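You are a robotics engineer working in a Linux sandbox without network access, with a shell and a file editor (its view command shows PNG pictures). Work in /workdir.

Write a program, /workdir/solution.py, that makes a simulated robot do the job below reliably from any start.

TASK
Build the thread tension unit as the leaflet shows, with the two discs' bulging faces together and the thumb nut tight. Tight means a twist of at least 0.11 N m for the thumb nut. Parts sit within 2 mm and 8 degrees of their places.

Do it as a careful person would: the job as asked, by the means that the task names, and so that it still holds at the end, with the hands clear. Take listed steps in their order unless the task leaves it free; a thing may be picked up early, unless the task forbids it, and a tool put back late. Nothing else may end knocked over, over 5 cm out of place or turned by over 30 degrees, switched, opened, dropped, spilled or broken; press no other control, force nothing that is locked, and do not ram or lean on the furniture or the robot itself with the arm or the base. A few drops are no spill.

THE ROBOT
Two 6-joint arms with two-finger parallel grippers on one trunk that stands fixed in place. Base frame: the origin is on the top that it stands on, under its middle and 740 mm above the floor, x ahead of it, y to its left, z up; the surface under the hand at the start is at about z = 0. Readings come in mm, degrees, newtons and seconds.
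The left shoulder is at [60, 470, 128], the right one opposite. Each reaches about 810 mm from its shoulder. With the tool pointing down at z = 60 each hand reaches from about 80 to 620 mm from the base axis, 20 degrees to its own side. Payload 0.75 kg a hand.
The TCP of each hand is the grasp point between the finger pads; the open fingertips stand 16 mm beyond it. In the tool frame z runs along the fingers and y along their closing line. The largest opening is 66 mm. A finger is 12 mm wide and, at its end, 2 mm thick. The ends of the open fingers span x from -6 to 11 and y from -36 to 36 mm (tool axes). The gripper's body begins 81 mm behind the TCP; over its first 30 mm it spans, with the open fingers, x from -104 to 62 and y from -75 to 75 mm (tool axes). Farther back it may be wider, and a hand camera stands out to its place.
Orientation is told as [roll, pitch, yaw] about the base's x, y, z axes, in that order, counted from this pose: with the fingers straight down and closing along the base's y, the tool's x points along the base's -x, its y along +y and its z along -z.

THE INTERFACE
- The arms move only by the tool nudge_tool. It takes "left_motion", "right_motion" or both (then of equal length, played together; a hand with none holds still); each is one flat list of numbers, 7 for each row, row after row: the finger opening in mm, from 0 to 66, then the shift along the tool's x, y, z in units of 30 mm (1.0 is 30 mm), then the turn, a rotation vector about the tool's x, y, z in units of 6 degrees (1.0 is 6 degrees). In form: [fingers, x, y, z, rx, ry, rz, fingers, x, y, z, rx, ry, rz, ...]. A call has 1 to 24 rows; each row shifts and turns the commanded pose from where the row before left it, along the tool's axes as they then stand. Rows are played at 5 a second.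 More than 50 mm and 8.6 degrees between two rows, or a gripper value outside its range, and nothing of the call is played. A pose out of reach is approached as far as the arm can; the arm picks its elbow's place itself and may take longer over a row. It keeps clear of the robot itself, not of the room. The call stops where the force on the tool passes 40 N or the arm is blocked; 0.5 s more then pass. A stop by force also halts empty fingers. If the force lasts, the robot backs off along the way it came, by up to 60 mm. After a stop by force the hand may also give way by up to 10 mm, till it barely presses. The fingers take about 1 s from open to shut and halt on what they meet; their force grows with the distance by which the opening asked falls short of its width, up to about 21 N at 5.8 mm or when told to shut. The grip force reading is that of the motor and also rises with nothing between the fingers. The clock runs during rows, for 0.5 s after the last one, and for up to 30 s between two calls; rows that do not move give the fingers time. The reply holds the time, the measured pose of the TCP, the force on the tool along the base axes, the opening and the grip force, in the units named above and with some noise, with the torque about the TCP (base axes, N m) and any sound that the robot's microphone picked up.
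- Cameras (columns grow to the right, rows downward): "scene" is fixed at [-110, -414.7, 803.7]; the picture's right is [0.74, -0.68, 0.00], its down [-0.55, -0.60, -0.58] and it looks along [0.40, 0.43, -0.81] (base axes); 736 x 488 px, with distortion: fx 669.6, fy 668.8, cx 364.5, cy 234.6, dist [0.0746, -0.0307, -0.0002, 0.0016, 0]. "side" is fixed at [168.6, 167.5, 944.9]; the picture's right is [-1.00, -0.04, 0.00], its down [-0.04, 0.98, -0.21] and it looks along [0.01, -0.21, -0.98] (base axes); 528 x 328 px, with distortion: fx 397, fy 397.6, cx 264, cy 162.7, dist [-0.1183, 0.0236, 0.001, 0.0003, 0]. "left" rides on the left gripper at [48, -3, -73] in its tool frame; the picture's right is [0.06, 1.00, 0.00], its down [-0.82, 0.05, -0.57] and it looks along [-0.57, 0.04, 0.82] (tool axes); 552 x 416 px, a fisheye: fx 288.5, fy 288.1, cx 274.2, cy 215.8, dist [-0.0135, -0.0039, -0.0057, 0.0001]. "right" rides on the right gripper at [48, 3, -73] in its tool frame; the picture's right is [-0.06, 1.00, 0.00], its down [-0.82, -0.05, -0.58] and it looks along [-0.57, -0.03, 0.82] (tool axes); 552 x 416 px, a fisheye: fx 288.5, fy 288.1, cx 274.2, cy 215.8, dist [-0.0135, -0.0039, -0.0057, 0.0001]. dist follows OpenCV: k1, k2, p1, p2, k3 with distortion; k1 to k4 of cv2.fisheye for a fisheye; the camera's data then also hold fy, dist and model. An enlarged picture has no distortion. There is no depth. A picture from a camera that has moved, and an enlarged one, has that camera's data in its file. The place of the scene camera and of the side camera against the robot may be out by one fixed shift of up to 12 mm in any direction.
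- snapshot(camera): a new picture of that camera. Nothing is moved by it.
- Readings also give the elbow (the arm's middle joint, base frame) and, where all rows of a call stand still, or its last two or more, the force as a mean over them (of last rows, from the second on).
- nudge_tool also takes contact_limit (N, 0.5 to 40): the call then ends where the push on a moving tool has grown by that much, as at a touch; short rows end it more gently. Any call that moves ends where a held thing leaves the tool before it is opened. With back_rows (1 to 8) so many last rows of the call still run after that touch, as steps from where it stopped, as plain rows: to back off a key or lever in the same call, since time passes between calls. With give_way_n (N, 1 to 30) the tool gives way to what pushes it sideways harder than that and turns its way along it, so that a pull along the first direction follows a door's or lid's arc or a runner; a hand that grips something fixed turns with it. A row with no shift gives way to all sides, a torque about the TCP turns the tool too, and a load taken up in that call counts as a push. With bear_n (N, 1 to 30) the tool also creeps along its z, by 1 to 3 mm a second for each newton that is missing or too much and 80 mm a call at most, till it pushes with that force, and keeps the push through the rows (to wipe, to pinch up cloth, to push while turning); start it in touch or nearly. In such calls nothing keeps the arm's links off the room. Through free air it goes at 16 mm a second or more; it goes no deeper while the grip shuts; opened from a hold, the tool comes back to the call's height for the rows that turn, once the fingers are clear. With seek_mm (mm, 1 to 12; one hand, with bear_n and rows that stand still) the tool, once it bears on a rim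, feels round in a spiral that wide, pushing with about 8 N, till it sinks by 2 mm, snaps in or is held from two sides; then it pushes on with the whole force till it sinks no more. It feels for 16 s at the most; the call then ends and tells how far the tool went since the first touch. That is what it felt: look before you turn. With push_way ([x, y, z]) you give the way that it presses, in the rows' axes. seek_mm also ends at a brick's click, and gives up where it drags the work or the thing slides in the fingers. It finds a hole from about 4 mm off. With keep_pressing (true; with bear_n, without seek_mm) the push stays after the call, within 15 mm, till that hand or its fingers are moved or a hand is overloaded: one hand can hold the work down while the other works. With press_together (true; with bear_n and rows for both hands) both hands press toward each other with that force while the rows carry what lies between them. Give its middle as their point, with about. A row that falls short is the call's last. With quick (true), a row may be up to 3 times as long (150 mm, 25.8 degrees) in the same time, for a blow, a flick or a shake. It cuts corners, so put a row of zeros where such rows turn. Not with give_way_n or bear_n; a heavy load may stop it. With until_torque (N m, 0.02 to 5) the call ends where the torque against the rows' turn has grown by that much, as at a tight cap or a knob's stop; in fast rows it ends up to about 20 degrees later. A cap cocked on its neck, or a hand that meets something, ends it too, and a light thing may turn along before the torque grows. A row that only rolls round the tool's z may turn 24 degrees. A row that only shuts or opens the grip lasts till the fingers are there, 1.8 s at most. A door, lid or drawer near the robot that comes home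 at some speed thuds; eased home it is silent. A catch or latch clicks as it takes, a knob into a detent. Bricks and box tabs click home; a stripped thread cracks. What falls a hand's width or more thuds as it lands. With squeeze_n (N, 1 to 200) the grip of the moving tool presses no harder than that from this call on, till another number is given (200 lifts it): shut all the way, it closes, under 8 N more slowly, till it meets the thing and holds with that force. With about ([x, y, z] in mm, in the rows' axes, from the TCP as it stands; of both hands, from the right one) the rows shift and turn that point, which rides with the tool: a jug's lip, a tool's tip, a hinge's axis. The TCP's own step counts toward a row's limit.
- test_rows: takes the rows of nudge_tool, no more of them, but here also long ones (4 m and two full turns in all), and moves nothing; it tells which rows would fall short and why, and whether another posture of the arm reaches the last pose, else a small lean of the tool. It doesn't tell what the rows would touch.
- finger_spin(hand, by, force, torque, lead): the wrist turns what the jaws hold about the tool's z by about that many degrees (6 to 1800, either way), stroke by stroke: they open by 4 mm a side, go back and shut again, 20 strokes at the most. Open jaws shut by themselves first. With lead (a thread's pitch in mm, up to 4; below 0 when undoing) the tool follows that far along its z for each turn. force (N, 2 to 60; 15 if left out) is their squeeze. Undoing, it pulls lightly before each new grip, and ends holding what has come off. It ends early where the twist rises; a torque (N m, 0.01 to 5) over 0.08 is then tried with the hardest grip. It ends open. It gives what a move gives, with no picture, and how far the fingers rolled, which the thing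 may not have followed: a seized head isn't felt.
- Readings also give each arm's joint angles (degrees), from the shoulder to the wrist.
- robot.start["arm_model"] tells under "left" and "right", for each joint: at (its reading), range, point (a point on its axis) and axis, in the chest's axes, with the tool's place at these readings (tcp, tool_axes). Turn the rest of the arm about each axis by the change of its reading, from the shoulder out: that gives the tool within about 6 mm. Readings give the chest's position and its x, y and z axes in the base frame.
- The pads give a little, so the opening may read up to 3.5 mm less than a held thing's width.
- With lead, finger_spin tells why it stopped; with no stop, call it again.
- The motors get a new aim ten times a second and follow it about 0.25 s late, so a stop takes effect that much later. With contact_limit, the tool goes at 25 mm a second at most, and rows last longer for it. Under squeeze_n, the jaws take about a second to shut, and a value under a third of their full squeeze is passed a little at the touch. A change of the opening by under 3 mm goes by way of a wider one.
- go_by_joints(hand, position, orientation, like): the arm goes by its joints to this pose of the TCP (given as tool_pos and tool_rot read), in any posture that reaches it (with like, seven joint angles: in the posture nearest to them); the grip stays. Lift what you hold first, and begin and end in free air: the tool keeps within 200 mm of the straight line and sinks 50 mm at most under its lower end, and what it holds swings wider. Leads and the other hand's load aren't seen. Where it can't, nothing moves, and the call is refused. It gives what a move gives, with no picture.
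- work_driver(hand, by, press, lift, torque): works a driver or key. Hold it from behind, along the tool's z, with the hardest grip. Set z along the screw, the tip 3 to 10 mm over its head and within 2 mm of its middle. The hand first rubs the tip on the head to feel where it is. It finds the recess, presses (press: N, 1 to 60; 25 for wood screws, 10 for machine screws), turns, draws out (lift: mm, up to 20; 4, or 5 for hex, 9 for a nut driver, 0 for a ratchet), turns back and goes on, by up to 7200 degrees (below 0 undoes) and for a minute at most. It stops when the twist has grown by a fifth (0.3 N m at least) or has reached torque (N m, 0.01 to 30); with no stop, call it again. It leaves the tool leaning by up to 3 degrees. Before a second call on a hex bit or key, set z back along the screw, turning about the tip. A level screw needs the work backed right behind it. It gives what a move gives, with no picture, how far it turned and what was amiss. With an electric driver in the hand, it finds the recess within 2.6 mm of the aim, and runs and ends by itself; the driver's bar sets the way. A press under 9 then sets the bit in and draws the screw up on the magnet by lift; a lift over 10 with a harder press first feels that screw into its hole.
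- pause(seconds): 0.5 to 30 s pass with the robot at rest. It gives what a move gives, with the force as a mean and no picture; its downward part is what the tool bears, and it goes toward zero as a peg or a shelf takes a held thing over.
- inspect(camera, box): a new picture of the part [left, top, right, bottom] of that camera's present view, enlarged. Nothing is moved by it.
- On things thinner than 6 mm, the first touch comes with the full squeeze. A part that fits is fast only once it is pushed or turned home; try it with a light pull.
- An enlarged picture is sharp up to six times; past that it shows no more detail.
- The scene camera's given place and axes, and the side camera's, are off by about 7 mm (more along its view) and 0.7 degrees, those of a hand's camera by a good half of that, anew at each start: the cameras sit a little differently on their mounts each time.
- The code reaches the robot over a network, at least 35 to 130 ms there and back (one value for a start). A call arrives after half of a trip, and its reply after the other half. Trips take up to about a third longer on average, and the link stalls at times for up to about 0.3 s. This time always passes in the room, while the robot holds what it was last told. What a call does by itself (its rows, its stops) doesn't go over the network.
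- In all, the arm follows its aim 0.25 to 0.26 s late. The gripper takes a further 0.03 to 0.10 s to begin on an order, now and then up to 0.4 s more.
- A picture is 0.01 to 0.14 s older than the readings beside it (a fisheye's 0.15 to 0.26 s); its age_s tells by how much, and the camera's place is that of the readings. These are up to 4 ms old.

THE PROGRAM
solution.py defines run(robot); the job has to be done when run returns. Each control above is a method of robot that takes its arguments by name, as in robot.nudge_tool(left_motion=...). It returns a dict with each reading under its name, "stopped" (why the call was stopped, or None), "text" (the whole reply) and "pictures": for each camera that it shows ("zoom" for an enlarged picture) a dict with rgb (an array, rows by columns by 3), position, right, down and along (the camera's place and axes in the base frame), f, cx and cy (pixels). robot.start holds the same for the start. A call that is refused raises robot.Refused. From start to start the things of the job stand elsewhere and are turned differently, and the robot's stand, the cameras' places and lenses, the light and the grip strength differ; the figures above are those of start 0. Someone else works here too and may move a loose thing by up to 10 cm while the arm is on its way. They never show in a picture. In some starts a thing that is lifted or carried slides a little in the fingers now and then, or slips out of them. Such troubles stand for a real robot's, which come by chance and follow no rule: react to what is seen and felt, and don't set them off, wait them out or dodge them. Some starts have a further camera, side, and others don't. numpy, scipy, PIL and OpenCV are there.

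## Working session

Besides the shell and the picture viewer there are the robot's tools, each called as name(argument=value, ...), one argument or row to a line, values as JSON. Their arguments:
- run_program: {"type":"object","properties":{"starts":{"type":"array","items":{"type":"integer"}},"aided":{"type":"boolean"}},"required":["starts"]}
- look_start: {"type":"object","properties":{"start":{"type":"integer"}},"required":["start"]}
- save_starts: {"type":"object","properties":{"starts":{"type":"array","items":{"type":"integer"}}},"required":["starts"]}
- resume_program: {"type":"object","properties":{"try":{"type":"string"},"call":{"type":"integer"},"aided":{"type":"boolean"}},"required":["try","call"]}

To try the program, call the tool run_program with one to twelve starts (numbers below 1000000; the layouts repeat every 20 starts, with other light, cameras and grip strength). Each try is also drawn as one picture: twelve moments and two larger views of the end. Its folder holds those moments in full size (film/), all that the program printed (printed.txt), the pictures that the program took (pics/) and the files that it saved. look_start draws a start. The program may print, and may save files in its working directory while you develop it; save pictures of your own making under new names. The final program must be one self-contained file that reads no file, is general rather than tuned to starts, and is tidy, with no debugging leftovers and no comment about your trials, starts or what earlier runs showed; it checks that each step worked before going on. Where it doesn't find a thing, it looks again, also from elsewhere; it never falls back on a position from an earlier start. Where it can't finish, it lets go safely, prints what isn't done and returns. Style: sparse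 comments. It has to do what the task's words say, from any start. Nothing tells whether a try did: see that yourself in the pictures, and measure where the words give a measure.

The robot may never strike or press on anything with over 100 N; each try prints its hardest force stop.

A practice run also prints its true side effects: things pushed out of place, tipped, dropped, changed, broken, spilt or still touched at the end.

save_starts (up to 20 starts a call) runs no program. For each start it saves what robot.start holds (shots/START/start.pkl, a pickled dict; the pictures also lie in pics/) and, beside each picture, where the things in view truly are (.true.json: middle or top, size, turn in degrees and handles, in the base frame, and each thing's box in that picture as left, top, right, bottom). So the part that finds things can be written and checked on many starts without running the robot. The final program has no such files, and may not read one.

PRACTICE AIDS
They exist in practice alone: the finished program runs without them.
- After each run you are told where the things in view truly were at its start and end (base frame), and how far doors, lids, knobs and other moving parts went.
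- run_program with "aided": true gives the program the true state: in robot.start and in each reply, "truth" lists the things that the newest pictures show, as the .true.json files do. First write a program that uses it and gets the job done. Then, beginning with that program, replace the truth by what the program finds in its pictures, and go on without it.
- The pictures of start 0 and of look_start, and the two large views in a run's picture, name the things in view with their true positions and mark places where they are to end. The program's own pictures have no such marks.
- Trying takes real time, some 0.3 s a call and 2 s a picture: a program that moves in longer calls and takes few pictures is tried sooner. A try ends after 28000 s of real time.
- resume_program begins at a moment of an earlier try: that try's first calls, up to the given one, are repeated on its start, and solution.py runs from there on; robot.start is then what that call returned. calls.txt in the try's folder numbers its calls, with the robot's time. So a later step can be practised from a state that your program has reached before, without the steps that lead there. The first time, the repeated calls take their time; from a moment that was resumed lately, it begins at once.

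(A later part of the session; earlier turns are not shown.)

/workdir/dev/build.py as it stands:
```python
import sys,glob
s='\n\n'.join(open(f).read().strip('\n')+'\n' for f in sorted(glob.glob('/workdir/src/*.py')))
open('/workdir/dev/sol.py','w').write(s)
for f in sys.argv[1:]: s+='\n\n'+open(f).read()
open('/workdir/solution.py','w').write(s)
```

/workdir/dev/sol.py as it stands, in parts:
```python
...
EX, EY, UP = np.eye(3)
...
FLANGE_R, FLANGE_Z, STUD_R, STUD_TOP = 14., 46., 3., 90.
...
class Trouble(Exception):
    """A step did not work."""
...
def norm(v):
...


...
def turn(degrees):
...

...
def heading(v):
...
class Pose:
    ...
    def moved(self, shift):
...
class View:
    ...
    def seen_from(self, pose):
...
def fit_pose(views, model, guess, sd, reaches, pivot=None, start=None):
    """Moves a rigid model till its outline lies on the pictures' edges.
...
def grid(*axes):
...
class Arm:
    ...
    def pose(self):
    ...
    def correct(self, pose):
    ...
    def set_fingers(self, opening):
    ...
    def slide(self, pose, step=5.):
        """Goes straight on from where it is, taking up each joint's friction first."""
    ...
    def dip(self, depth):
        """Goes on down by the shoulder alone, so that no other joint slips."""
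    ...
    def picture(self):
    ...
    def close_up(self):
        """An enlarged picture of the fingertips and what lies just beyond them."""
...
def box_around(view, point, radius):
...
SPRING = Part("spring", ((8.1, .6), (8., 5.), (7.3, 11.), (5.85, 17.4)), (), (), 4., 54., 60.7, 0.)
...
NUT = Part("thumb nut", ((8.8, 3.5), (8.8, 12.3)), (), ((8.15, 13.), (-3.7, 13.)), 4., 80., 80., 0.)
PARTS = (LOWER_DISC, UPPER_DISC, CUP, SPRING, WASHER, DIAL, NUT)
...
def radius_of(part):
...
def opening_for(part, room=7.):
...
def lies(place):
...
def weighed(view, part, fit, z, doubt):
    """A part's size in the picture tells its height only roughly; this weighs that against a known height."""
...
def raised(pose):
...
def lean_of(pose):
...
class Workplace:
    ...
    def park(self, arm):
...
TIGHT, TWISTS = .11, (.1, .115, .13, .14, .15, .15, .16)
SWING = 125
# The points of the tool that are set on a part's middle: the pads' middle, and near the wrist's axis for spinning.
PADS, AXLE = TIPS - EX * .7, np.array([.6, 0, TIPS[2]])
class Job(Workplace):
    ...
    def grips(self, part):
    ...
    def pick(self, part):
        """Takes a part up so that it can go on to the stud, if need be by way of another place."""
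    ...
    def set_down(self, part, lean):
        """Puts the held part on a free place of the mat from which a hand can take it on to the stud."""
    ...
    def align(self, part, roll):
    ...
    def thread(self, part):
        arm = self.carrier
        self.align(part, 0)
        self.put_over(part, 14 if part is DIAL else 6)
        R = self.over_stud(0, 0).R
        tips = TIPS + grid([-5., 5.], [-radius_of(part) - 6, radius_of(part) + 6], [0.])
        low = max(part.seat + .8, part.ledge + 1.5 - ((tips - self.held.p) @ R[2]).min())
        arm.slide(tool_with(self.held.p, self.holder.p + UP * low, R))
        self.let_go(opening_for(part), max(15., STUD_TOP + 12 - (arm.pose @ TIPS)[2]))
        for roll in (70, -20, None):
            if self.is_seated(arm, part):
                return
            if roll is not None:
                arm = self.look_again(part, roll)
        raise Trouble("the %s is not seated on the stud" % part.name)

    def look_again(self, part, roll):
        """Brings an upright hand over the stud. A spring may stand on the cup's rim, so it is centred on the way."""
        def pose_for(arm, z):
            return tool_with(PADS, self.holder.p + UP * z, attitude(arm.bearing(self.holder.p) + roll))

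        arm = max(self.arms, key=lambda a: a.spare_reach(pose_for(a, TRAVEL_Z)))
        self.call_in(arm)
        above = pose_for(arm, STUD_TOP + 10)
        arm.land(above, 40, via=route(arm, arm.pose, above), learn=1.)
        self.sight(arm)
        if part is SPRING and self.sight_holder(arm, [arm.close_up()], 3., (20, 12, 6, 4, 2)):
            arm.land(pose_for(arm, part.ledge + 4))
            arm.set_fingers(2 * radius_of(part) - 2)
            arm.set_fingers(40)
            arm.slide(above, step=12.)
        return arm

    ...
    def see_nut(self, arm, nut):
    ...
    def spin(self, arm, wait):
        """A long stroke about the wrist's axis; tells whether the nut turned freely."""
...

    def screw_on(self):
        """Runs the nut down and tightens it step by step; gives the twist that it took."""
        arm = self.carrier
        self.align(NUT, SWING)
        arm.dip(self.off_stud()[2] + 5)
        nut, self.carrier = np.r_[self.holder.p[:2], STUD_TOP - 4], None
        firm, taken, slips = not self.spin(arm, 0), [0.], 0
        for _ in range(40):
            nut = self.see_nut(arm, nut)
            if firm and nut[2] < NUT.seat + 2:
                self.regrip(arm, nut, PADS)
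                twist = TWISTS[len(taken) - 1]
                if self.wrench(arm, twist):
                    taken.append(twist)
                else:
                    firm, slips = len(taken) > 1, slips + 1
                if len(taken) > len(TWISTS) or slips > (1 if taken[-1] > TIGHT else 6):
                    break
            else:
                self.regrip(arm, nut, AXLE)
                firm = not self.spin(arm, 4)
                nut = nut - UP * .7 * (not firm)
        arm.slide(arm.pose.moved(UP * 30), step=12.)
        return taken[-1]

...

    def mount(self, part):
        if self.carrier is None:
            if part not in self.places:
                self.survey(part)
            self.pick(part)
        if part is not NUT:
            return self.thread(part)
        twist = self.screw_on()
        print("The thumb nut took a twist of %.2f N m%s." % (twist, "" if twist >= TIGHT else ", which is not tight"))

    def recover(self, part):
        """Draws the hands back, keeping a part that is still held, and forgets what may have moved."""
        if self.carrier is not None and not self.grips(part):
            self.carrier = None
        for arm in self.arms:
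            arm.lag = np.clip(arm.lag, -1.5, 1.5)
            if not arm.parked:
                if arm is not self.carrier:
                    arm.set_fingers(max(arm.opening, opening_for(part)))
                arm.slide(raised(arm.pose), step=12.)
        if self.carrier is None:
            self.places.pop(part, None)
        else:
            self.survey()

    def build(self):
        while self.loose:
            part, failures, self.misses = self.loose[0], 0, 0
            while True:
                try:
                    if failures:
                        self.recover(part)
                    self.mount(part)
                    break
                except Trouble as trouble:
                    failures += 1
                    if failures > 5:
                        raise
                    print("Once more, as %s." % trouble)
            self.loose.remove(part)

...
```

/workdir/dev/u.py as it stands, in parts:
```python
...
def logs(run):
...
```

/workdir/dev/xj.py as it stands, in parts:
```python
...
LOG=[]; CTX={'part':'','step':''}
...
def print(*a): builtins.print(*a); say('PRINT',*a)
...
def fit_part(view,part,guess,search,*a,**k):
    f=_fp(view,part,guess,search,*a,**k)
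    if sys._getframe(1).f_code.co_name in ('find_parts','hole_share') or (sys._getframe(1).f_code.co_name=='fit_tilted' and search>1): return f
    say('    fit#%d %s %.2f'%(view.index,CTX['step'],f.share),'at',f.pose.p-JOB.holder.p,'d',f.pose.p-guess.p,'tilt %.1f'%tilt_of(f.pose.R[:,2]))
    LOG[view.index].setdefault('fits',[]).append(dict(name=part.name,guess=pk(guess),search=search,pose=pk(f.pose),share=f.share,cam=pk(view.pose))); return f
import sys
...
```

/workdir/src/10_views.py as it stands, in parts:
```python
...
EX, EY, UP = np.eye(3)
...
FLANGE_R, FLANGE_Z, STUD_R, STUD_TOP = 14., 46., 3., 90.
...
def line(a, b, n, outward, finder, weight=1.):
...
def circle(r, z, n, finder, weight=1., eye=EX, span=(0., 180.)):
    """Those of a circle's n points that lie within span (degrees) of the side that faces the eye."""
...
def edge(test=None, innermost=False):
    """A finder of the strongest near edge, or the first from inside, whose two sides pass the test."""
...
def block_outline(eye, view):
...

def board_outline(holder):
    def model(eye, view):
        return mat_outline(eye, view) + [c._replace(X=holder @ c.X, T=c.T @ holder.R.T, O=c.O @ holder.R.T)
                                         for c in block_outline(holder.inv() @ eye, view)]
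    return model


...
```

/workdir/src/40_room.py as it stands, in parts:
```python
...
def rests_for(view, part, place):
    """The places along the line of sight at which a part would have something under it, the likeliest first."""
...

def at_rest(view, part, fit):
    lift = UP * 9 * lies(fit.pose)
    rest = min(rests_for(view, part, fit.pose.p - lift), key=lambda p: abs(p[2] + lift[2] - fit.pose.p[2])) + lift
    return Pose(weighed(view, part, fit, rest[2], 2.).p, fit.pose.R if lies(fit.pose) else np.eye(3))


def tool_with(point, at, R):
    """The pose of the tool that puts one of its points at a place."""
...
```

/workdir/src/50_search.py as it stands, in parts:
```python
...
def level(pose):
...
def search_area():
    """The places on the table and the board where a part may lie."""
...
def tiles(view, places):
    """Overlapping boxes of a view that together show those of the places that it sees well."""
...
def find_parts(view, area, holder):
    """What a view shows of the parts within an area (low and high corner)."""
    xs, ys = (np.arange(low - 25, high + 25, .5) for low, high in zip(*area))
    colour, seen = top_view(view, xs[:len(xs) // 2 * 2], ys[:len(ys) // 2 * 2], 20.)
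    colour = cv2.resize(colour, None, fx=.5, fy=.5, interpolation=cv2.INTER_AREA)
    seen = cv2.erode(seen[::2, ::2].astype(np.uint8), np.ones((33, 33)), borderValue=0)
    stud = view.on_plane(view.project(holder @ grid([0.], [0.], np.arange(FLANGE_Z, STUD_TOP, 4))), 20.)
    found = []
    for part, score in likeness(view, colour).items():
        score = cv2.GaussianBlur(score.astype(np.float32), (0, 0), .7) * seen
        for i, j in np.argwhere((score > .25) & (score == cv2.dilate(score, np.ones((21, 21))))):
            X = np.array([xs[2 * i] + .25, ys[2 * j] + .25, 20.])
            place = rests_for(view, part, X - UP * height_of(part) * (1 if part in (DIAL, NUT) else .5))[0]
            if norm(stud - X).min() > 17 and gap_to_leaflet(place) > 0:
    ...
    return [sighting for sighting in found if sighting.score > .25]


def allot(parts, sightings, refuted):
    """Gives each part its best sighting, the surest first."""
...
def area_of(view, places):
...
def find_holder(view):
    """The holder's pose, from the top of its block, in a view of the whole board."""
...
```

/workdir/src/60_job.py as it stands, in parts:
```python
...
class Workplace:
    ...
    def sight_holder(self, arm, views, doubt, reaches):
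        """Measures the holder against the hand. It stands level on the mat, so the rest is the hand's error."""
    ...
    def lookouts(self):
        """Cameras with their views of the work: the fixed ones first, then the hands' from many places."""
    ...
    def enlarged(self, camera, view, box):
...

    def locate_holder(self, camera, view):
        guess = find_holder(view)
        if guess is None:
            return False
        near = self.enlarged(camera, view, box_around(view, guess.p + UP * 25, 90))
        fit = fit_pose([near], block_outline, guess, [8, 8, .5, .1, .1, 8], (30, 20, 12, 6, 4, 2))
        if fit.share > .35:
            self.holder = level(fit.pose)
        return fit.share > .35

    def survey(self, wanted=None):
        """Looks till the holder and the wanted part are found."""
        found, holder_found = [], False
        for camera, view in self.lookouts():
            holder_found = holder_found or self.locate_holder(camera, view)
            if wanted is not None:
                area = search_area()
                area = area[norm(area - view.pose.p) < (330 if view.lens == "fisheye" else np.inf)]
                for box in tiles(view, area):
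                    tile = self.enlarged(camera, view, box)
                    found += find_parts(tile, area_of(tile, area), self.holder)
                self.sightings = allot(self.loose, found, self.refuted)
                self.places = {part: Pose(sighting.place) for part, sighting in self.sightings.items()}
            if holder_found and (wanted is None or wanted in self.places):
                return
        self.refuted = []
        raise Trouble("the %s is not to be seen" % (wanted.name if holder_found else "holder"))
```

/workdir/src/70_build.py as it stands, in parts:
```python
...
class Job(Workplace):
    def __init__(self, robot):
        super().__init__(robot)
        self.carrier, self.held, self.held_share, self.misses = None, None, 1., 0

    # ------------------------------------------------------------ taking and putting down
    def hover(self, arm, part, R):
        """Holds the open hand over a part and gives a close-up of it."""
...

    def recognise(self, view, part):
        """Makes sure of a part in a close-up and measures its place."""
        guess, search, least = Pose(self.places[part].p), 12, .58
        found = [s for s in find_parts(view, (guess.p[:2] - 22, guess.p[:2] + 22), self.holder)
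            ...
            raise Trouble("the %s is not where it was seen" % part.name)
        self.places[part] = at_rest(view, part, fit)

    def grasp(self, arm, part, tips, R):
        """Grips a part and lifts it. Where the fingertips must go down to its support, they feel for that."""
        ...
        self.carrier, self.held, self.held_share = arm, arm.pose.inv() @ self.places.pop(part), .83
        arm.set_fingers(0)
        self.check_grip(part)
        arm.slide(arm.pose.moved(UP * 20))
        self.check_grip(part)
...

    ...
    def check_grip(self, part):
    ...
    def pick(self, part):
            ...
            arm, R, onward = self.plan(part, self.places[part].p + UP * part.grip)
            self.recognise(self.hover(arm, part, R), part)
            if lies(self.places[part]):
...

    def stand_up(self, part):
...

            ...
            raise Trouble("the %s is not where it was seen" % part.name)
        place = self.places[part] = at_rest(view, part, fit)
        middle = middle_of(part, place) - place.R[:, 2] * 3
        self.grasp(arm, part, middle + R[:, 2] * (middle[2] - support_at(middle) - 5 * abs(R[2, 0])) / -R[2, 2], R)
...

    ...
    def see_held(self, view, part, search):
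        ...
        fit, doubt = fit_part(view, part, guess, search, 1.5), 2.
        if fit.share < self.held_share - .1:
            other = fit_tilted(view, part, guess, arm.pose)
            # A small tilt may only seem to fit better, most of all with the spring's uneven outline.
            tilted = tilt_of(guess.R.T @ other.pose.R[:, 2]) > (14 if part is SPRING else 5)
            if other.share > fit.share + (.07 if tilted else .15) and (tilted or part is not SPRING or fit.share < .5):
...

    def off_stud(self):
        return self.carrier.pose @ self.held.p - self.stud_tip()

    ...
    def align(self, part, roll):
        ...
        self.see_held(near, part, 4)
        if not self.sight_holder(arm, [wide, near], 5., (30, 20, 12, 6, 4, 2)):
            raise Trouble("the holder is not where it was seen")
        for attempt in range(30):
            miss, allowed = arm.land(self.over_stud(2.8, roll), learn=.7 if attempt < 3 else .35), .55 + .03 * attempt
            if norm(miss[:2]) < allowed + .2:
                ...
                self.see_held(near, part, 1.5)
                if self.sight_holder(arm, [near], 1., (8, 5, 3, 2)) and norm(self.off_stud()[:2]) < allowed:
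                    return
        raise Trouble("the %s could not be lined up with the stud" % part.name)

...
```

```bash
cd /workdir && awk '/^== spring t/{f=1} /^== dial/{f=0} f' runs/024_start58/trace.txt | cut -c1-210
```

```text
== spring t 124.7 call 85 at [-111.65   59.49   11.  ]
   plan left roll 1 lean -0 True room 23
  > hover call 85 t 125
    land [0.19 0.74 1.24]
    sight 0.46 n90 shift [-1.3  16.23  4.98] [-1.05  4.14  1.54] sd [0.3  2.   0.94 0.3  0.4  0.07]
  > recognise call 89 t 135
    fit#41 recognise 0.88 at [-110.66   61.71   12.5 ] d [ 0.76 -0.59  1.5 ] tilt 0.1
  > grasp call 89 t 135
    land [ 1.46 -0.63 -0.97]
    land [-0.44  0.17  1.13]
    land [-0.54 -0.23  0.73]
    slide miss [-1.6  1.   0.1] op 15.1
  > thread call 94 t 146
  > align call 94 t 146
    land [-0.63 -0.27 -0.25]
    sight 0.39 n88 shift [-0.06 18.53  4.99] [-0.72  4.11  1.09] sd [0.36 0.58 0.44 0.28 0.15 0.27]
    fit#43 align 0.81 at [  0.83   0.96 105.88] d [ 0.34 -1.2   2.11] tilt 0.6
    held [-2.84  0.48  5.11] axis [-0.  0.] true ([270.0, 22.0, 115.0], -83.0, 2) holder [([270.0, 20.0, 51.0], -90.0, 0)] off [ 1.38  0.12 13.98]
    holder True [ 1.44 -0.01] 0.8 z 4.27 [-0.8   4.16  1.09]
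    land [-0.23 -1.07  0.46]
    land [-0.13  1.33 -1.14]
    land [-0.43  0.63 -0.64]
    fit#44 align 0.83 at [-0.96  1.45 94.07] d [-0.59  0.86  1.92] tilt 0.0
    held [-2.74  0.46  4.92] axis [-0.  0.] true ([268.0, 22.0, 104.0], -82.0, 2) holder [([270.0, 20.0, 51.0], -90.0, 0)] off [-0.43  0.67  2.35]
    holder True [1.45 0.19] 0.6 z 4.07 [-0.86  4.2   1.09]
    land [-0.73  0.72 -1.05]
    land [-0.53 -1.08  0.45]
    land [ 0.97 -0.68 -0.15]
    land [ 0.07 -0.18  1.15]
    fit#45 align 0.82 at [-0.48  0.67 95.89] d [-0.62  0.86  1.94] tilt 0.1
    held [-2.64  0.42  4.72] axis [-0.  0.] true ([268.0, 22.0, 106.0], -82.0, 2) holder [([270.0, 20.0, 51.0], -90.0, 0)] off [ 0.05 -0.12  4.15]
    holder True [1.62 0.08] 0.6 z 4.32 [-0.91  4.2   1.08]
    dip 10.4 tips [-1.69  3.81 87.6 ]
    fit#46 thread 0.83 at [-0.56  2.31 84.15] d [-0.35  0.61  1.33] tilt 1.4
    held [-2.54  0.47  4.59] axis [-0. -0.] true ([268.0, 23.0, 94.0], -82.0, 1) holder [([270.0, 20.0, 51.0], -90.0, 0)] off [-0.21  1.81 -7.04]
    slide miss [ 0.62 -0.28  1.12] op 15.1
    slide miss [-1.2   1.7  -1.67] op 30.2
  > is_seated call 111 t 174
    holder True [1.58 0.11] 0.6 z 4.18 [-1.01  4.21  1.08]
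   seated True
== stop washer t 173.5 call 112 at [  51.25 -204.75   19.  ]
   plan right roll -4 lean -0 True room 60
  > hover call 112 t 174
    land [-4.67 -0.83  1.28]
    sight 0.33 n60 shift [ 1.03 13.33 -0.97] [-1.19 -0.54  0.11] sd [1.66 1.08 1.26 0.24 0.4  0.33]
  > recognise call 116 t 182
    fit#49 recognise 0.79 at [  49.9  -205.03   17.88] d [-0.02 -0.42 -1.12] tilt 0.1
  > grasp call 116 t 182
    land [ 1.43 -0.23 -0.27]
    slide miss [-0.6  0.2  0. ] op 16.9
  > thread call 119 t 189
  > align call 119 t 189
    land [ 0.44  0.6  -2.39]
    sight 0.55 n124 shift [ 1.96 14.73 -0.48] [-0.95 -0.45 -0.06] sd [0.29 0.27 0.32 0.11 0.12 0.13]
    fit#51 align 0.77 at [  2.61   2.08 102.44] d [1.24 0.08 0.35] tilt 0.1
    held [-0.53  0.12 -2.53] axis [ 0. -0.] true ([272.0, 21.0, 103.0], -68.0, 1) holder [([270.0, 20.0, 51.0], -90.0, 0)] off [ 2.67  2.18 12.24]
    holder True [1.39 0.54] 0.2 z -1.17 [-0.97 -0.48 -0.06]
    land [1.29 0.5  0.85]
    land [ 0.88 -0.7   1.05]
    land [-0.51  1.1   0.15]
    land [-0.92 -1.5  -1.55]
    land [ 0.28 -1.9   0.25]
    land [ 0.18 -0.7  -0.75]
    fit#52 align 0.67 at [ 0.47 -0.89 92.07] d [ 0.32 -0.15  0.01] tilt 0.3
    fit#52 align 0.74 at [ 0.93  0.48 90.52] d [ 0.18  0.31 -0.6 ] tilt 5.3
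    held [-1.82 -0.12 -1.25] axis [-0.09 -0.  ] true ([269.0, 19.0, 94.0], -68.0, 0) holder [([270.0, 20.0, 51.0], -90.0, 0)] off [0.86 0.35 0.78]
    holder True [1.53 1.  ] 0.2 z -0.71 [-0.97 -0.52 -0.06]
    dip 7.2 tips [ 0.02 -1.23 86.42]
    fit#53 thread 0.56 at [-0.06 -1.13 88.89] d [-0.89 -1.55  1.24] tilt 5.7
    fit#53 thread 0.71 at [ 0.36 -0.44 88.28] d [-0.02 -0.03  0.07] tilt 2.3
    held [-0.9  -0.01 -1.76] axis [ 0.05 -0.  ] true ([270.0, 19.0, 90.0], -68.0, 0) holder [([270.0, 20.0, 51.0], -90.0, 0)] off [ 0.38 -0.39 -1.82]
    dip 4.2 tips [ 0.14 -1.2  82.23]
    fit#54 thread 0.73 at [ 0.38 -0.52 84.35] d [-0.12 -0.18  0.36] tilt 2.0
    held [-0.8   0.02 -1.92] axis [ 0.05 -0.  ] true ([270.0, 19.0, 86.0], -68.0, 1) holder [([270.0, 20.0, 51.0], -90.0, 0)] off [ 0.43 -0.42 -5.85]
    slide miss [ 0.37 -0.15 -0.09] op 16.9
    slide miss [-0.6  -0.8  -1.59] op 32.0
  > is_seated call 136 t 217
    holder True [1.11 0.89] 0.2 z -0.97 [-0.98 -0.55 -0.06]
    fit#55 is_seated 0.77 at [-0.93 -2.1   0.98] d [ 0.17 -1.21  0.98] tilt 0.0
   seated True
```

```bash
cd /workdir && grep -c "seated False" runs/024_*/trace.txt | tr '\n' ' '; cat > dev/t25.py <<'E'
import sys,re,glob,numpy as np
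for f in sorted(sum((glob.glob('/workdir/runs/%s_*/trace.txt'%r) for r in sys.argv[1:]),[])):
    out=[];last=None;act=None;n=0
    for l in open(f):
        m=re.search(r"nut \[(.*?)\] true \[\(\[(.*?)\], (.*?), (.*?)\)\] holder \[(.*)\]",l)
        if m:
            h=re.search(r"\], (.*?),",m[5]); yaw=float(m[3]); z=m[2].split()[-1][:-2]
            d=None if last is None else (last-yaw+40)%360-40; last=yaw
            if act=='free': n+=1; free='%d free(%s z%s)'%(n,'' if d is None else '%d'%d,z)
            elif act: out.append('%s:%s%s'%(act,'' if d is None else '%d'%d,' h%d'%(float(h[1])+90) if h else ''))
            act=None
        if 'spin free' in l: act='free' if 'True' in l else 'FIRM'
        if l.startswith('   wrench'): w=l.split(); act=w[1][1:]+('' if w[2]=='True' else 'X')
    if n: print(f[14:25],free,' '.join(out),act)
E
python3 dev/t25.py 022 024
```

```text
runs/024_start40/trace.txt:0 runs/024_start47/trace.txt:0 runs/024_start48/trace.txt:0 runs/024_start50/trace.txt:0 runs/024_start52/trace.txt:0 runs/024_start54/trace.txt:0 runs/024_start55/trace.txt:0 runs/024_start56/trace.txt:0 runs/024_start57/trace.txt:0 runs/024_start58/trace.txt:0 022_start23 8 free(248 z87) FIRM:178 h-3 .1:5 h-4 .115:3 h-4 .13:0 h-4 .14:1 h-4 .15:1 h-4 .15:2 h-5 .16
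022_start25 8 free(247 z87) FIRM:189 h-2 .1:0 h-2 .115:1 h-2 .13X:3 h-2 .13:1 h-2 .14X
024_start40 9 free(187 z86) FIRM:-1 h-1 .1:1 h-1 .115:2 h-1 .13X:1 h-1 .13X
024_start47 8 free(249 z87) FIRM:184 h1 .1:2 h1 .115:0 h1 .13X:6 h1 .13:1 h1 .14:2 h0 .15:6 h-4 .15:0 h-4 .16X
024_start48 8 free(246 z87) FIRM:194 h0 .1:0 h0 .115:0 h0 .13:0 h0 .14:1 h0 .15:1 h0 .15:0 h0 .16
024_start50 8 free(246 z87) FIRM:188 h0 .1:-1 h0 .115:1 h0 .13:0 h0 .14:0 h0 .15:1 h0 .15:1 h0 .16
024_start52 8 free(247 z87) FIRM:192 h0 .1:0 h0 .115:0 h0 .13:-1 h0 .14:1 h0 .15:1 h0 .15:1 h0 .16
024_start54 8 free(248 z87) FIRM:161 h6 .1:6 h6 .115:3 h6 .13:4 h6 .14:2 h6 .15:2 h5 .15:2 h5 .16
024_start56 8 free(246 z87) FIRM:183 h-1 .1:2 h-1 .115:1 h-1 .13:7 h-6 .14:1 h-6 .15:2 h-6 .15:-1 h-6 .16
024_start57 8 free(247 z87) FIRM:179 h-4 .1:13 h-4 .115:2 h-4 .13:3 h-4 .14:1 h-4 .15:3 h-4 .15X:2 h-4 .15:1 h-4 .16X
024_start58 8 free(245 z87) FIRM:183 h6 .1:0 h6 .115:1 h6 .13:0 h6 .14X:3 h6 .14:0 h6 .15X
```

```bash
cd /workdir && cat > dev/t26.py <<'E'
import sys,re,glob,numpy as np
for f in sorted(sum((glob.glob('/workdir/runs/%s_*/trace.txt'%r) for r in sys.argv[1:]),[])):
    T=open(f).read()
    if '> screw_on' not in T: continue
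    T=T[T.rindex('> screw_on'):]
    H=re.findall(r"held .* true \(\[(.*?)\], (.*?), (.*?)\) holder \[(.*)\] off",T)[-1]
    y0=float(H[1]); h0=re.search(r"\], (.*?),",H[3]); h0=float(h0[1]) if h0 else None
    out=[];act='';h=h0
    for l in T.split('\n'):
        m=re.search(r"nut \[(.*?)\] true \[\(\[(.*?)\], (.*?), (.*?)\)\] holder \[(.*)\]",l)
        if m:
            hh=re.search(r"\], (.*?),",m[5]); h=float(hh[1]) if hh else h
            if act!='free': out.append('%s:%d'%(act,((y0-float(m[3]))-((h0-h) if h0 else 0)+100)%360-100))
        if 'spin free' in l: act='free' if 'True' in l else 'FIRM'
        if l.startswith('   wrench'): w=l.split(); act=w[1][1:]+('' if w[2]=='True' else 'X')
    print(f[14:25],'tilt',H[2],' '.join(out),act)
E
python3 dev/t26.py 020 022 024; awk '/> screw_on/{f=1} f' runs/024_start40/trace.txt | cut -c1-170 | tail -48
```

```text
    land [-0.68  0.13 -0.18]
   spin free True wrist 124
    fit#102 screw_on 0.69 at [-0.06  0.04 81.21] d [-0.06  0.04  0.2 ] tilt 0.1
   nut [-0.02 -0.25 81.11] true [([220.0, 21.0, 87.0], -138.0, 0)] holder [([220.0, 21.0, 51.0], -90.0, 0)]
    land [ 0.65  0.55 -0.59]
    land [-0.44 -0.16  1.21]
   spin free True wrist 124
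    fit#103 screw_on 0.60 at [-0.19  0.64 80.73] d [-0.19  0.64  0.32] tilt 0.2
   nut [-0.16  0.46 80.58] true [([220.0, 21.0, 87.0], -27.0, 0)] holder [([220.0, 21.0, 51.0], -90.0, 0)]
    land [-0.22  0.63 -1.17]
   spin free True wrist 124
    fit#104 screw_on 0.63 at [-0.06 -0.11 79.85] d [-0.06 -0.11 -0.03] tilt 0.1
   nut [-0.23  0.34 79.87] true [([220.0, 21.0, 86.0], 146.0, 0)] holder [([220.0, 21.0, 51.0], -91.0, 0)]
    land [-0.55 -0.35  2.05]
    land [-0.46  0.75 -1.05]
    land [-0.95 -0.86  1.35]
    land [ 0.14  1.35 -0.35]
    land [ 0.24  0.65 -1.05]
    STOP nudge_tool stopped in row 7 (left hand): the torque grew by the amount asked; the commanded pose is now the measured one
   spin free False wrist 126
    fit#105 screw_on 0.55 at [-0.29  0.02 79.93] d [-0.29  0.02  0.07] tilt 0.2
   nut [-0.51  0.38 79.9 ] true [([220.0, 21.0, 86.0], 147.0, 0)] holder [([220.0, 21.0, 51.0], -91.0, 0)]
    land [-1.2  -1.88 -4.78]
    land [-1.31 -0.29 -2.78]
    land [-0.41 -0.78  0.12]
    land [-0.61 -0.28 -0.68]
    STOP nudge_tool stopped in row 6 (left hand): the torque grew by the amount asked; the commanded pose is now the measured one
   wrench 0.1 True
    fit#106 screw_on 0.58 at [ 0.58 -0.17 79.88] d [ 0.58 -0.17 -0.02] tilt 0.3
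   nut [ 0.06  0.21 79.89] true [([220.0, 21.0, 86.0], 146.0, 0)] holder [([220.0, 21.0, 51.0], -91.0, 0)]
    land [-0.5   0.41 -1.87]
    land [-0.7   0.21  0.53]
    STOP nudge_tool stopped in row 12 (left hand): the torque grew by the amount asked; the commanded pose is now the measured one
   wrench 0.115 True
    fit#107 screw_on 0.57 at [-0.2   0.01 79.88] d [-0.2   0.01 -0.01] tilt 0.2
   nut [-0.14  0.21 79.88] true [([219.0, 21.0, 86.0], 144.0, 0)] holder [([219.0, 21.0, 51.0], -91.0, 0)]
    land [ 0.22 -0.4   0.63]
   wrench 0.13 False
    fit#108 screw_on 0.58 at [-0.3   0.19 79.85] d [-0.3   0.19 -0.03] tilt 0.2
   nut [-0.44  0.39 79.87] true [([219.0, 21.0, 86.0], 143.0, 0)] holder [([219.0, 21.0, 51.0], -91.0, 0)]
    land [-0.57 -0.53  1.25]
    land [-0.88  0.07 -1.75]
    land [-0.38  0.77 -1.05]
   wrench 0.13 False
    slide miss [-0.21  1.1  -2.8 ] op 31.9
PRINT The thumb nut took a twist of 0.12 N m.
  > leave call 284 t 476
PRINT left 0 pics 109 t 482 real 871Traceback (most recent call last):
  File "/workdir/dev/t26.py", line 6, in <module>
    H=re.findall(r"held .* true \(\[(.*?)\], (.*?), (.*?)\) holder \[(.*)\] off",T)[-1]
      ~~~~~~~~~~~~~~~~~~~~~~~~~~~~~~~~~~~~~~~~~~~~~~~~~~~~~~~~~~~~~~~~~~~~~~~~~~~~~^^^^
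IndexError: list index out of range
```

```bash
cd /workdir && python3 dev/t26.py 022 024; sed -n 1,200p dev/xt.py; cat dev/xr.py
```

```text
022_start23 tilt 1 FIRM:5 .1:9 .115:12 .13:12 .14:13 .15:14 .15:15 .16
022_start25 tilt 0 FIRM:8 .1:8 .115:9 .13X:12 .13:13 .14X
024_start40 tilt 10 FIRM:11 .1:12 .115:14 .13X:15 .13X
024_start47 tilt 1 FIRM:14 .1:16 .115:16 .13X:22 .13:23 .14:24 .15:26 .15:26 .16X
024_start48 tilt 0 FIRM:17 .1:17 .115:17 .13:17 .14:18 .15:19 .15:19 .16
024_start50 tilt 1 FIRM:13 .1:12 .115:13 .13:13 .14:13 .15:14 .15:15 .16
024_start52 tilt 0 FIRM:20 .1:20 .115:20 .13:19 .14:20 .15:21 .15:22 .16
024_start54 tilt 1 FIRM:-4 .1:2 .115:5 .13:9 .14:11 .15:12 .15:14 .16
024_start56 tilt 0 FIRM:2 .1:4 .115:5 .13:7 .14:8 .15:10 .15:9 .16
024_start57 tilt 1 FIRM:-8 .1:5 .115:7 .13:10 .14:11 .15:14 .15X:16 .15:17 .16X
024_start58 tilt 1 FIRM:10 .1:10 .115:11 .13:11 .14X:14 .14:14 .15X
def run(robot):
    say(robot.start['text'][:900]); say(robot.start['stopped']); say(list(robot.start))
def restore(robot,run,k,layout):
    L=pickle.load(open('/workdir/runs/%s/log.pkl'%run,'rb')); e=L[k]
    st=pickle.load(open('/workdir/shots/%d/start.pkl'%layout,'rb'))
    S=Spy(robot); S.start=st; J=Job(S); J.board=Pose(*e['board']); J.holder=Pose(*e['holder'])
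    A=[a for a in J.arms if a.side==e['side']][0]
    for a in J.arms: a.board=J.board; a.take(robot.start); a.aim=a.read; a.parked=a is not A; a.opening_aim=float(np.clip(a.opening,0,66))
    A.camera=Pose(*e['camera']); A.correct(Pose(*e['pose'])); A.calibrated=True
    return J,A
```

```bash
cd /workdir && python3 - <<'E'
import re
def sub(f,a,b):
    s=open(f).read(); assert s.count(a)==1,(f,a,s.count(a)); open(f,'w').write(s.replace(a,b))
J='src/60_job.py'; B='src/70_build.py'
s=open(J).read(); i=s.index('    def locate_holder')
open(J,'w').write(s[:i]+'''    def locate_holder(self, camera, view):
        guess = find_holder(view)
        if guess is None:
            return False
        near = self.enlarged(camera, view, box_around(view, guess.p + UP * 25, 90))
        guesses = [guess @ Pose(shift, turn(UP * yaw)) for shift in grid([-8, 8], [-8, 8], [0]) for yaw in (0, 90)]
        fits = [fit_pose([near], block_outline, g, [8, 8, .5, .1, .1, 8], (30, 20, 12, 6, 4, 2)) for g in guesses]
        fit = max(fits, key=lambda f: f.share)
        if fit.share > .45:
            self.holder = level(fit.pose)
        return fit.share > .45

    def survey(self, wanted):
        """Looks from one place after another till the holder and the wanted parts are surely found."""
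        found, chosen, holder_found = [], {}, False
        for camera, view in self.lookouts():
            holder_found = holder_found or self.locate_holder(camera, view)
            if wanted:
                area = search_area()
                area = area[norm(area - view.pose.p) < (330 if view.lens == "fisheye" else np.inf)]
                for box in tiles(view, area):
                    tile = self.enlarged(camera, view, box)
                    found += find_parts(tile, area_of(tile, area), self.holder)
                chosen = allot(self.loose, found, self.refuted)
                self.sightings.update(chosen)
                self.places.update({part: Pose(sighting.place) for part, sighting in chosen.items()})
            if holder_found and all(part in chosen and chosen[part].score > .6 for part in wanted):
                return
        if not holder_found:
            raise Trouble("the holder is not to be seen")
''')
sub('src/50_search.py','np.arange(FLANGE_Z, STUD_TOP, 4)','np.arange(FLANGE_Z, STUD_TOP + 12, 4)')
sub('src/40_room.py','''def at_rest(view, part, fit):
    lift = UP * 9 * lies(fit.pose)
    rest = min(rests_for(view, part, fit.pose.p - lift), key=lambda p: abs(p[2] + lift[2] - fit.pose.p[2])) + lift
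    return Pose(weighed(view, part, fit, rest[2], 2.).p, fit.pose.R if lies(fit.pose) else np.eye(3))
''','''def at_rest(view, part, fit):
    """A part's place, and how far that seems to lie above its support."""
    lift = UP * 9 * lies(fit.pose)
    rest = min(rests_for(view, part, fit.pose.p - lift), key=lambda p: abs(p[2] + lift[2] - fit.pose.p[2])) + lift
    place = weighed(view, part, fit, rest[2], 2.).p
    return Pose(place, fit.pose.R if lies(fit.pose) else np.eye(3)), place[2] - rest[2]
''')
sub(B,'''    def recognise(self, view, part):
        """Makes sure of a part in a close-up and measures its place."""
''','''    def settle(self, arm, view, part, fit):
        """Notes a part's place. It rests on its support, so a small gap is the hand's own error."""
        place, gap = at_rest(view, part, fit)
        error = UP * np.clip(gap, -6, 6)
        arm.correct(arm.pose.moved(-error))
        self.places[part] = place.moved(-error)

    def recognise(self, arm, view, part):
        """Makes sure of a part in a close-up and measures its place."""
''')
sub(B,'''        self.places[part] = at_rest(view, part, fit)

''','''        self.settle(arm, view, part, fit)

''')
sub(B,'self.recognise(self.hover(arm, part, R), part)','self.recognise(arm, self.hover(arm, part, R), part)')
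sub(B,'''        place = self.places[part] = at_rest(view, part, fit)
''','''        self.settle(arm, view, part, fit)
        place = self.places[part]
''')
sub(B,'''        self.carrier, self.held, self.held_share, self.misses = None, None, 1., 0
''','''        self.carrier, self.held, self.held_share = None, None, 1.
        self.misses, self.on_stud = 0, False
''')
sub(B,'''        arm.set_fingers(0)
        self.check_grip(part)
''','''        self.on_stud = False
        arm.set_fingers(0)
        self.check_grip(part)
''')
sub(B,'''        if fit.share < self.held_share - .1:
''','''        if fit.share < self.held_share - (.1 if search > 2 else .17):
''')
sub(B,'> (14 if part is SPRING else 5)','> (14 if part is SPRING else 70 / radius_of(part))')
sub(B,'''        if not self.sight_holder(arm, [wide, near], 5., (30, 20, 12, 6, 4, 2)):
            raise Trouble("the holder is not where it was seen")
        for attempt in range(30):
''','''        self.see_holder(arm, [wide, near], 5., (30, 20, 12, 6, 4, 2))
        for attempt in range(30):
''')
sub(B,'''                if self.sight_holder(arm, [near], 1., (8, 5, 3, 2)) and norm(self.off_stud()[:2]) < allowed:
                    return
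''','''                if not self.sight_holder(arm, [near], 1., (8, 5, 3, 2)):
                    self.see_holder(arm, [arm.picture(), near], 2., (12, 6, 4, 2))
                if norm(self.off_stud()[:2]) < allowed:
                    return
''')
sub(B,'''    def off_stud(self):
''','''    def see_holder(self, arm, views, doubt, reaches):
        if not self.sight_holder(arm, views, doubt, reaches):
            raise Trouble("the holder is not where it was seen")

    def off_stud(self):
''')
E
cat > dev/t27.py <<'E'
import sys; sys.path.insert(0,'/workdir/dev')
from u import *
for run in sorted(sum(([os.path.basename(p) for p in glob.glob('/workdir/runs/%s_*'%r)] for r in sys.argv[1:]),[])):
    L=logs(run); v=L[0]['v']; out=[]
    for H in (Pose(),Pose([-9,-10,0],turn(UP*90))):
        F=[fit_pose([v],block_outline,H@Pose(s,turn(UP*y)),[8,8,.5,.1,.1,8],(30,20,12,6,4,2)) for s in grid([-8,8],[-8,8],[0]) for y in (0,90)]
        good=[f.share for f in F if norm(f.pose.p[:2])<4.5 and abs(np.sin(np.radians(heading(f.pose.R[:,0]))))<.1]; bad=[f.share for f in F if f.share not in good]
        out.append('%d %.2f/%.2f'%(len(good),max(good+[0]),max(bad+[0])))
    # hand views: true against wrong holder poses
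    G=[];W=[]
    for k,e in enumerate(L):
        if e['step']=='align' and e['kind']=='wide':
            views=[e['v'].seen_from(L[k+1]['v'].pose),L[k+1]['v']]
            G.append(fit_pose(views,block_outline,L[k+2]['holder'] if run!='024_start55' else Pose(),[5,5,1.5,.2,.2,5],(30,20,12,6,4,2)))
            W.append(max((fit_pose(views,block_outline,Pose(s,turn(UP*90)),[5,5,1.5,.2,.2,5],(30,20,12,6,4,2)) for s in grid([-10,10],[-10,10],[0])),key=lambda f:f.share))
    print(run[4:],out,'true',' '.join('%.2f'%f.share for f in G),'| wrong',' '.join('%.2f'%f.share for f in W))
E
python3 dev/build.py dev/xj.py; python3 dev/t27.py 022 024
```

```text
start20 ['4 0.71/0.43', '1 0.71/0.43'] true 0.68 0.56 0.69 0.59 | wrong 0.44 0.32 0.43 0.34
start21 ['4 0.88/0.41', '1 0.88/0.41'] true 0.84 0.63 0.59 0.69 | wrong 0.38 0.40 0.45 0.44
start23 ['4 0.68/0.43', '1 0.66/0.41'] true 0.71 0.67 0.68 0.76 0.68 0.68 0.48 | wrong 0.41 0.43 0.38 0.40 0.39 0.39 0.39
start25 ['4 0.68/0.43', '1 0.68/0.43'] true 0.65 0.60 0.66 0.83 0.67 0.53 0.74 | wrong 0.41 0.38 0.40 0.41 0.40 0.38 0.45
start27 ['4 0.69/0.43', '1 0.68/0.43'] true 0.93 0.69 0.68 | wrong 0.58 0.40 0.47
start28 ['4 0.69/0.43', '1 0.69/0.43'] true 0.64 0.62 0.63 0.80 0.63 0.60 | wrong 0.40 0.42 0.40 0.41 0.41 0.38
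start29 ['4 0.54/0.38', '1 0.53/0.38'] true 0.73 0.64 0.65 0.66 | wrong 0.35 0.43 0.43 0.45
start30 ['4 0.68/0.43', '1 0.68/0.43'] true 0.67 0.69 0.74 0.83 | wrong 0.39 0.43 0.39 0.40
start31 ['4 0.62/0.41', '1 0.62/0.40'] true 0.81 0.61 0.80 | wrong 0.43 0.40 0.46
start32 ['4 0.68/0.43', '1 0.66/0.43'] true 0.75 0.63 0.69 0.72 | wrong 0.36 0.40 0.40 0.44
start33 ['4 0.57/0.39', '1 0.57/0.39'] true 0.76 0.55 0.60 0.57 | wrong 0.36 0.35 0.41 0.39
start34 ['4 0.47/0.41', '1 0.47/0.41'] true 0.89 0.49 0.60 0.53 0.89 | wrong 0.54 0.39 0.43 0.44 0.50
start40 ['4 0.46/0.41', '1 0.46/0.38'] true 0.66 0.59 0.63 0.62 0.66 0.52 0.72 | wrong 0.41 0.40 0.38 0.42 0.42 0.39 0.42
start47 ['4 0.68/0.43', '1 0.68/0.43'] true 0.84 0.68 0.85 0.70 0.87 0.81 0.71 | wrong 0.41 0.41 0.42 0.42 0.45 0.39 0.42
start48 ['4 0.68/0.43', '2 0.68/0.42'] true 0.66 0.66 0.72 0.77 0.72 0.67 0.65 | wrong 0.41 0.42 0.41 0.42 0.43 0.40 0.39
start50 ['4 0.64/0.43', '1 0.63/0.41'] true 0.67 0.63 0.70 0.77 0.69 0.72 0.69 | wrong 0.35 0.41 0.35 0.40 0.38 0.46 0.43
start52 ['4 0.73/0.43', '1 0.73/0.43'] true 0.68 0.62 0.71 0.72 0.72 0.78 0.70 | wrong 0.34 0.42 0.43 0.42 0.31 0.38 0.43
start54 ['4 0.47/0.40', '1 0.47/0.40'] true 0.77 0.66 0.88 0.76 0.88 0.65 0.70 | wrong 0.46 0.42 0.50 0.45 0.50 0.38 0.38
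start55 ['4 0.68/0.43', '1 0.68/0.43'] true 0.53 0.55 0.69 0.61 | wrong 0.25 0.26 0.31 0.30
start56 ['4 0.47/0.40', '1 0.47/0.40'] true 0.84 0.61 0.84 0.69 0.88 0.57 0.68 | wrong 0.44 0.42 0.44 0.44 0.49 0.41 0.41
start57 ['4 0.46/0.40', '1 0.46/0.40'] true 0.70 0.62 0.66 0.63 0.67 0.60 0.71 | wrong 0.44 0.41 0.42 0.40 0.39 0.42 0.44
start58 ['4 0.68/0.42', '1 0.68/0.42'] true 0.76 0.65 0.69 0.69 0.72 0.63 0.71 | wrong 0.33 0.40 0.41 0.42 0.44 0.41 0.42
```

```bash
cd /workdir && python3 - <<'E'
def sub(f,a,b):
    s=open(f).read(); assert s.count(a)==1,(f,a,s.count(a)); open(f,'w').write(s.replace(a,b))
sub('src/10_views.py','''def board_outline(holder):
''','''def holder_outline(eye, view):
    sides = [turn(UP * (heading(eye) + way)) @ EX for way in (90, -90)]
    stud = [line(O * STUD_R + UP * 60, O * STUD_R + UP * (STUD_TOP - 1), 16, O, edge(), .2) for O in sides]
    return block_outline(eye, view) + stud + [circle(FLANGE_R, FLANGE_Z, 48, edge(), .2, eye, (60, 165))]


def board_outline(holder):
''')
sub('src/60_job.py','''        fits = [fit_pose([near], block_outline, g, [8, 8, .5, .1, .1, 8], (30, 20, 12, 6, 4, 2)) for g in guesses]
        fit = max(fits, key=lambda f: f.share)
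        if fit.share > .45:
            self.holder = level(fit.pose)
        return fit.share > .45
''','''        fits = [fit_pose([near], holder_outline, g, [8, 8, .5, .1, .1, 8], (30, 20, 12, 6, 4, 2)) for g in guesses]
        fit = max(fits, key=lambda f: f.share + .05 * (norm(f.pose.p - self.holder.p) < 5))
        if fit.share > .35:
            self.holder = level(fit.pose)
        return fit.share > .35
''')
E
cat > dev/t27.py <<'E'
import sys; sys.path.insert(0,'/workdir/dev')
from u import *
for run in sorted(sum(([os.path.basename(p) for p in glob.glob('/workdir/runs/%s_*'%r)] for r in sys.argv[1:]),[])):
    L=logs(run); v=L[0]['v']; out=[]
    for H in (Pose(),Pose([-9,-10,0],turn(UP*90))):
        F=[fit_pose([v],holder_outline,H@Pose(s,turn(UP*y)),[8,8,.5,.1,.1,8],(30,20,12,6,4,2)) for s in grid([-8,8],[-8,8],[0]) for y in (0,90)]
        good=[f.share for f in F if norm(f.pose.p[:2])<4.5 and abs(np.sin(np.radians(heading(f.pose.R[:,0]))))<.1]; bad=[f.share for f in F if f.share not in good]
        out.append('%d %.2f/%.2f'%(len(good),max(good+[0]),max(bad+[0])))
    print(run[4:],*out,end=' | ')
E
python3 dev/build.py dev/xj.py; python3 dev/t27.py 022 024
```

```text
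start20 4 0.79/0.35 1 0.79/0.35 | start21 4 0.89/0.37 1 0.89/0.38 | start23 4 0.77/0.36 1 0.76/0.35 | start25 4 0.78/0.32 1 0.78/0.32 | start27 4 0.77/0.34 1 0.77/0.34 | start28 4 0.79/0.32 1 0.79/0.32 | start29 4 0.66/0.35 1 0.65/0.31 | start30 4 0.76/0.34 1 0.76/0.34 | start31 4 0.66/0.33 1 0.66/0.31 | start32 4 0.76/0.31 1 0.75/0.31 | start33 4 0.69/0.33 1 0.69/0.33 | start34 4 0.61/0.32 1 0.61/0.32 | start40 4 0.60/0.35 1 0.60/0.29 | start47 4 0.77/0.42 1 0.77/0.42 | start48 4 0.69/0.41 2 0.69/0.41 | start50 4 0.69/0.37 1 0.69/0.32 | start52 4 0.73/0.36 1 0.73/0.37 | start54 4 0.62/0.29 1 0.62/0.29 | start55 4 0.77/0.36 1 0.75/0.33 | start56 4 0.63/0.30 1 0.63/0.30 | start57 4 0.60/0.30 1 0.60/0.30 | start58 4 0.77/0.42 1 0.77/0.42 | 
```

```bash
cd /workdir && python3 - <<'E'
def sub(f,a,b):
    s=open(f).read(); assert s.count(a)==1,(f,a,s.count(a)); open(f,'w').write(s.replace(a,b))
B='src/70_build.py'
sub(B,'''        for roll in (70, -20, None):
''','''        self.on_stud = True
        for roll in (70, -20, None):
''')
sub(B,'''        if part is SPRING and self.sight_holder(arm, [arm.close_up()], 3., (20, 12, 6, 4, 2)):
''','''        if self.sight_holder(arm, [arm.close_up()], 3., (20, 12, 6, 4, 2)) and part is SPRING:
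''')
sub(B,'''    def screw_on(self):
        """Runs the nut down and tightens it step by step; gives the twist that it took."""
        arm = self.carrier
        self.align(NUT, SWING)
        arm.dip(self.off_stud()[2] + 5)
        nut, self.carrier = np.r_[self.holder.p[:2], STUD_TOP - 4], None
        firm, taken, slips = not self.spin(arm, 0), [0.], 0
''','''    def screw_on(self):
        """Runs the nut down and tightens it step by step; gives the twist that it took."""
        arm = self.carrier
        if arm is None:
            arm = self.look_again(NUT, SWING)
            nut = self.see_nut(arm, self.holder.p + UP * (NUT.seat + 3))
        else:
            self.align(NUT, SWING)
            arm.dip(self.off_stud()[2] + 5)
            nut, self.carrier, self.on_stud = self.holder.p + UP * (STUD_TOP - 4), None, True
            self.spin(arm, 0)
        firm, taken, slips = False, [0.], 0
''')
s=open(B).read(); i=s.index('    def mount(self, part):')
open(B,'w').write(s[:i]+'''    def mount(self, part):
        if self.carrier is None and part not in self.places:
            self.survey([part] if self.sightings else self.loose)
        if part in self.places and not (self.on_stud and self.sightings[part].score < .6):
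            self.pick(part)
        elif self.carrier is None and not self.on_stud:
            self.refuted = []
            raise Trouble("the %s is not to be seen" % part.name)
        if part is NUT:
            self.twist = self.screw_on()
        elif self.on_stud:
            print("The %s went over the stud and lies nowhere else, but its seat is not clear to see." % part.name)
        else:
            self.thread(part)

    def recover(self, part):
        """Draws the hands back, keeping a part that is still held, and forgets what may have moved."""
        if self.carrier is not None and not self.grips(part):
            self.carrier = None
        for arm in self.arms:
            arm.lag = np.clip(arm.lag, -1.5, 1.5)
            if not arm.parked:
                if arm is not self.carrier:
                    arm.set_fingers(max(arm.opening, opening_for(part)))
                arm.slide(raised(arm.pose), step=12.)
        self.places.pop(part, None)
        if self.carrier is not None:
            self.survey([])

    def build(self):
        for part in PARTS:
            self.misses, self.on_stud = 0, False
            for attempt in range(ATTEMPTS):
                try:
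                    if attempt:
                        self.recover(part)
                    self.mount(part)
                    break
                except self.mishaps as mishap:
                    if attempt == ATTEMPTS - 1:
                        raise
                    print("Once more, as %s." % mishap)
            self.loose.remove(part)
            self.places.pop(part, None)

    def leave(self):
        if self.carrier is not None and self.grips(self.loose[0]):
            self.set_down(self.loose[0], lean_of(self.carrier.pose))
        for arm in self.arms:
            if not arm.parked:
                arm.set_fingers(max(arm.opening, 40))
                self.park(arm)


def run(robot):
    job = Job(robot)
    for step in (job.build, job.leave):
        try:
            step()
        except job.mishaps as mishap:
            print("Stopped, as %s." % mishap)
    if job.loose:
        print("Not done: %s." % ", ".join("fitting the " + part.name for part in job.loose))
    elif job.twist < TIGHT:
        print("Not done: all parts are on, but the thumb nut is not tight.")
    else:
        print("The unit is built, and the thumb nut took a twist of %.3f N m." % job.twist)
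''')
sub(B,'''        self.misses, self.on_stud = 0, False

    # ---''','''        self.misses, self.on_stud, self.twist = 0, False, 0.
        self.mishaps = (Trouble, robot.Refused, ValueError, cv2.error)

    # ---''')
sub(B,'SWING = 125\n','SWING, ATTEMPTS = 125, 8\n')
sub('dev/xj.py',"    LOG[view.index].setdefault","    if hasattr(view,'index'): LOG[view.index].setdefault")
E
python3 dev/build.py dev/xj.py; cat > dev/chk.py <<'E'
import builtins,symtable
src=open('/workdir/dev/sol.py').read()
def walk(t,glob):
    for s in t.get_symbols():
        if s.is_global() and s.is_referenced() and s.get_name() not in glob and not hasattr(builtins,s.get_name()):
            print('undefined',s.get_name(),'in',t.get_name())
    for c in t.get_children(): walk(c,glob)
t=symtable.symtable(src,'sol','exec')
walk(t,{s.get_name() for s in t.get_symbols() if s.is_assigned() or s.is_imported()})
import os; os.chdir('/tmp')
exec(compile(open('/workdir/solution.py').read(),'s','exec'),{}); print('ok')
E
python3 dev/chk.py
```

```text
ok
```

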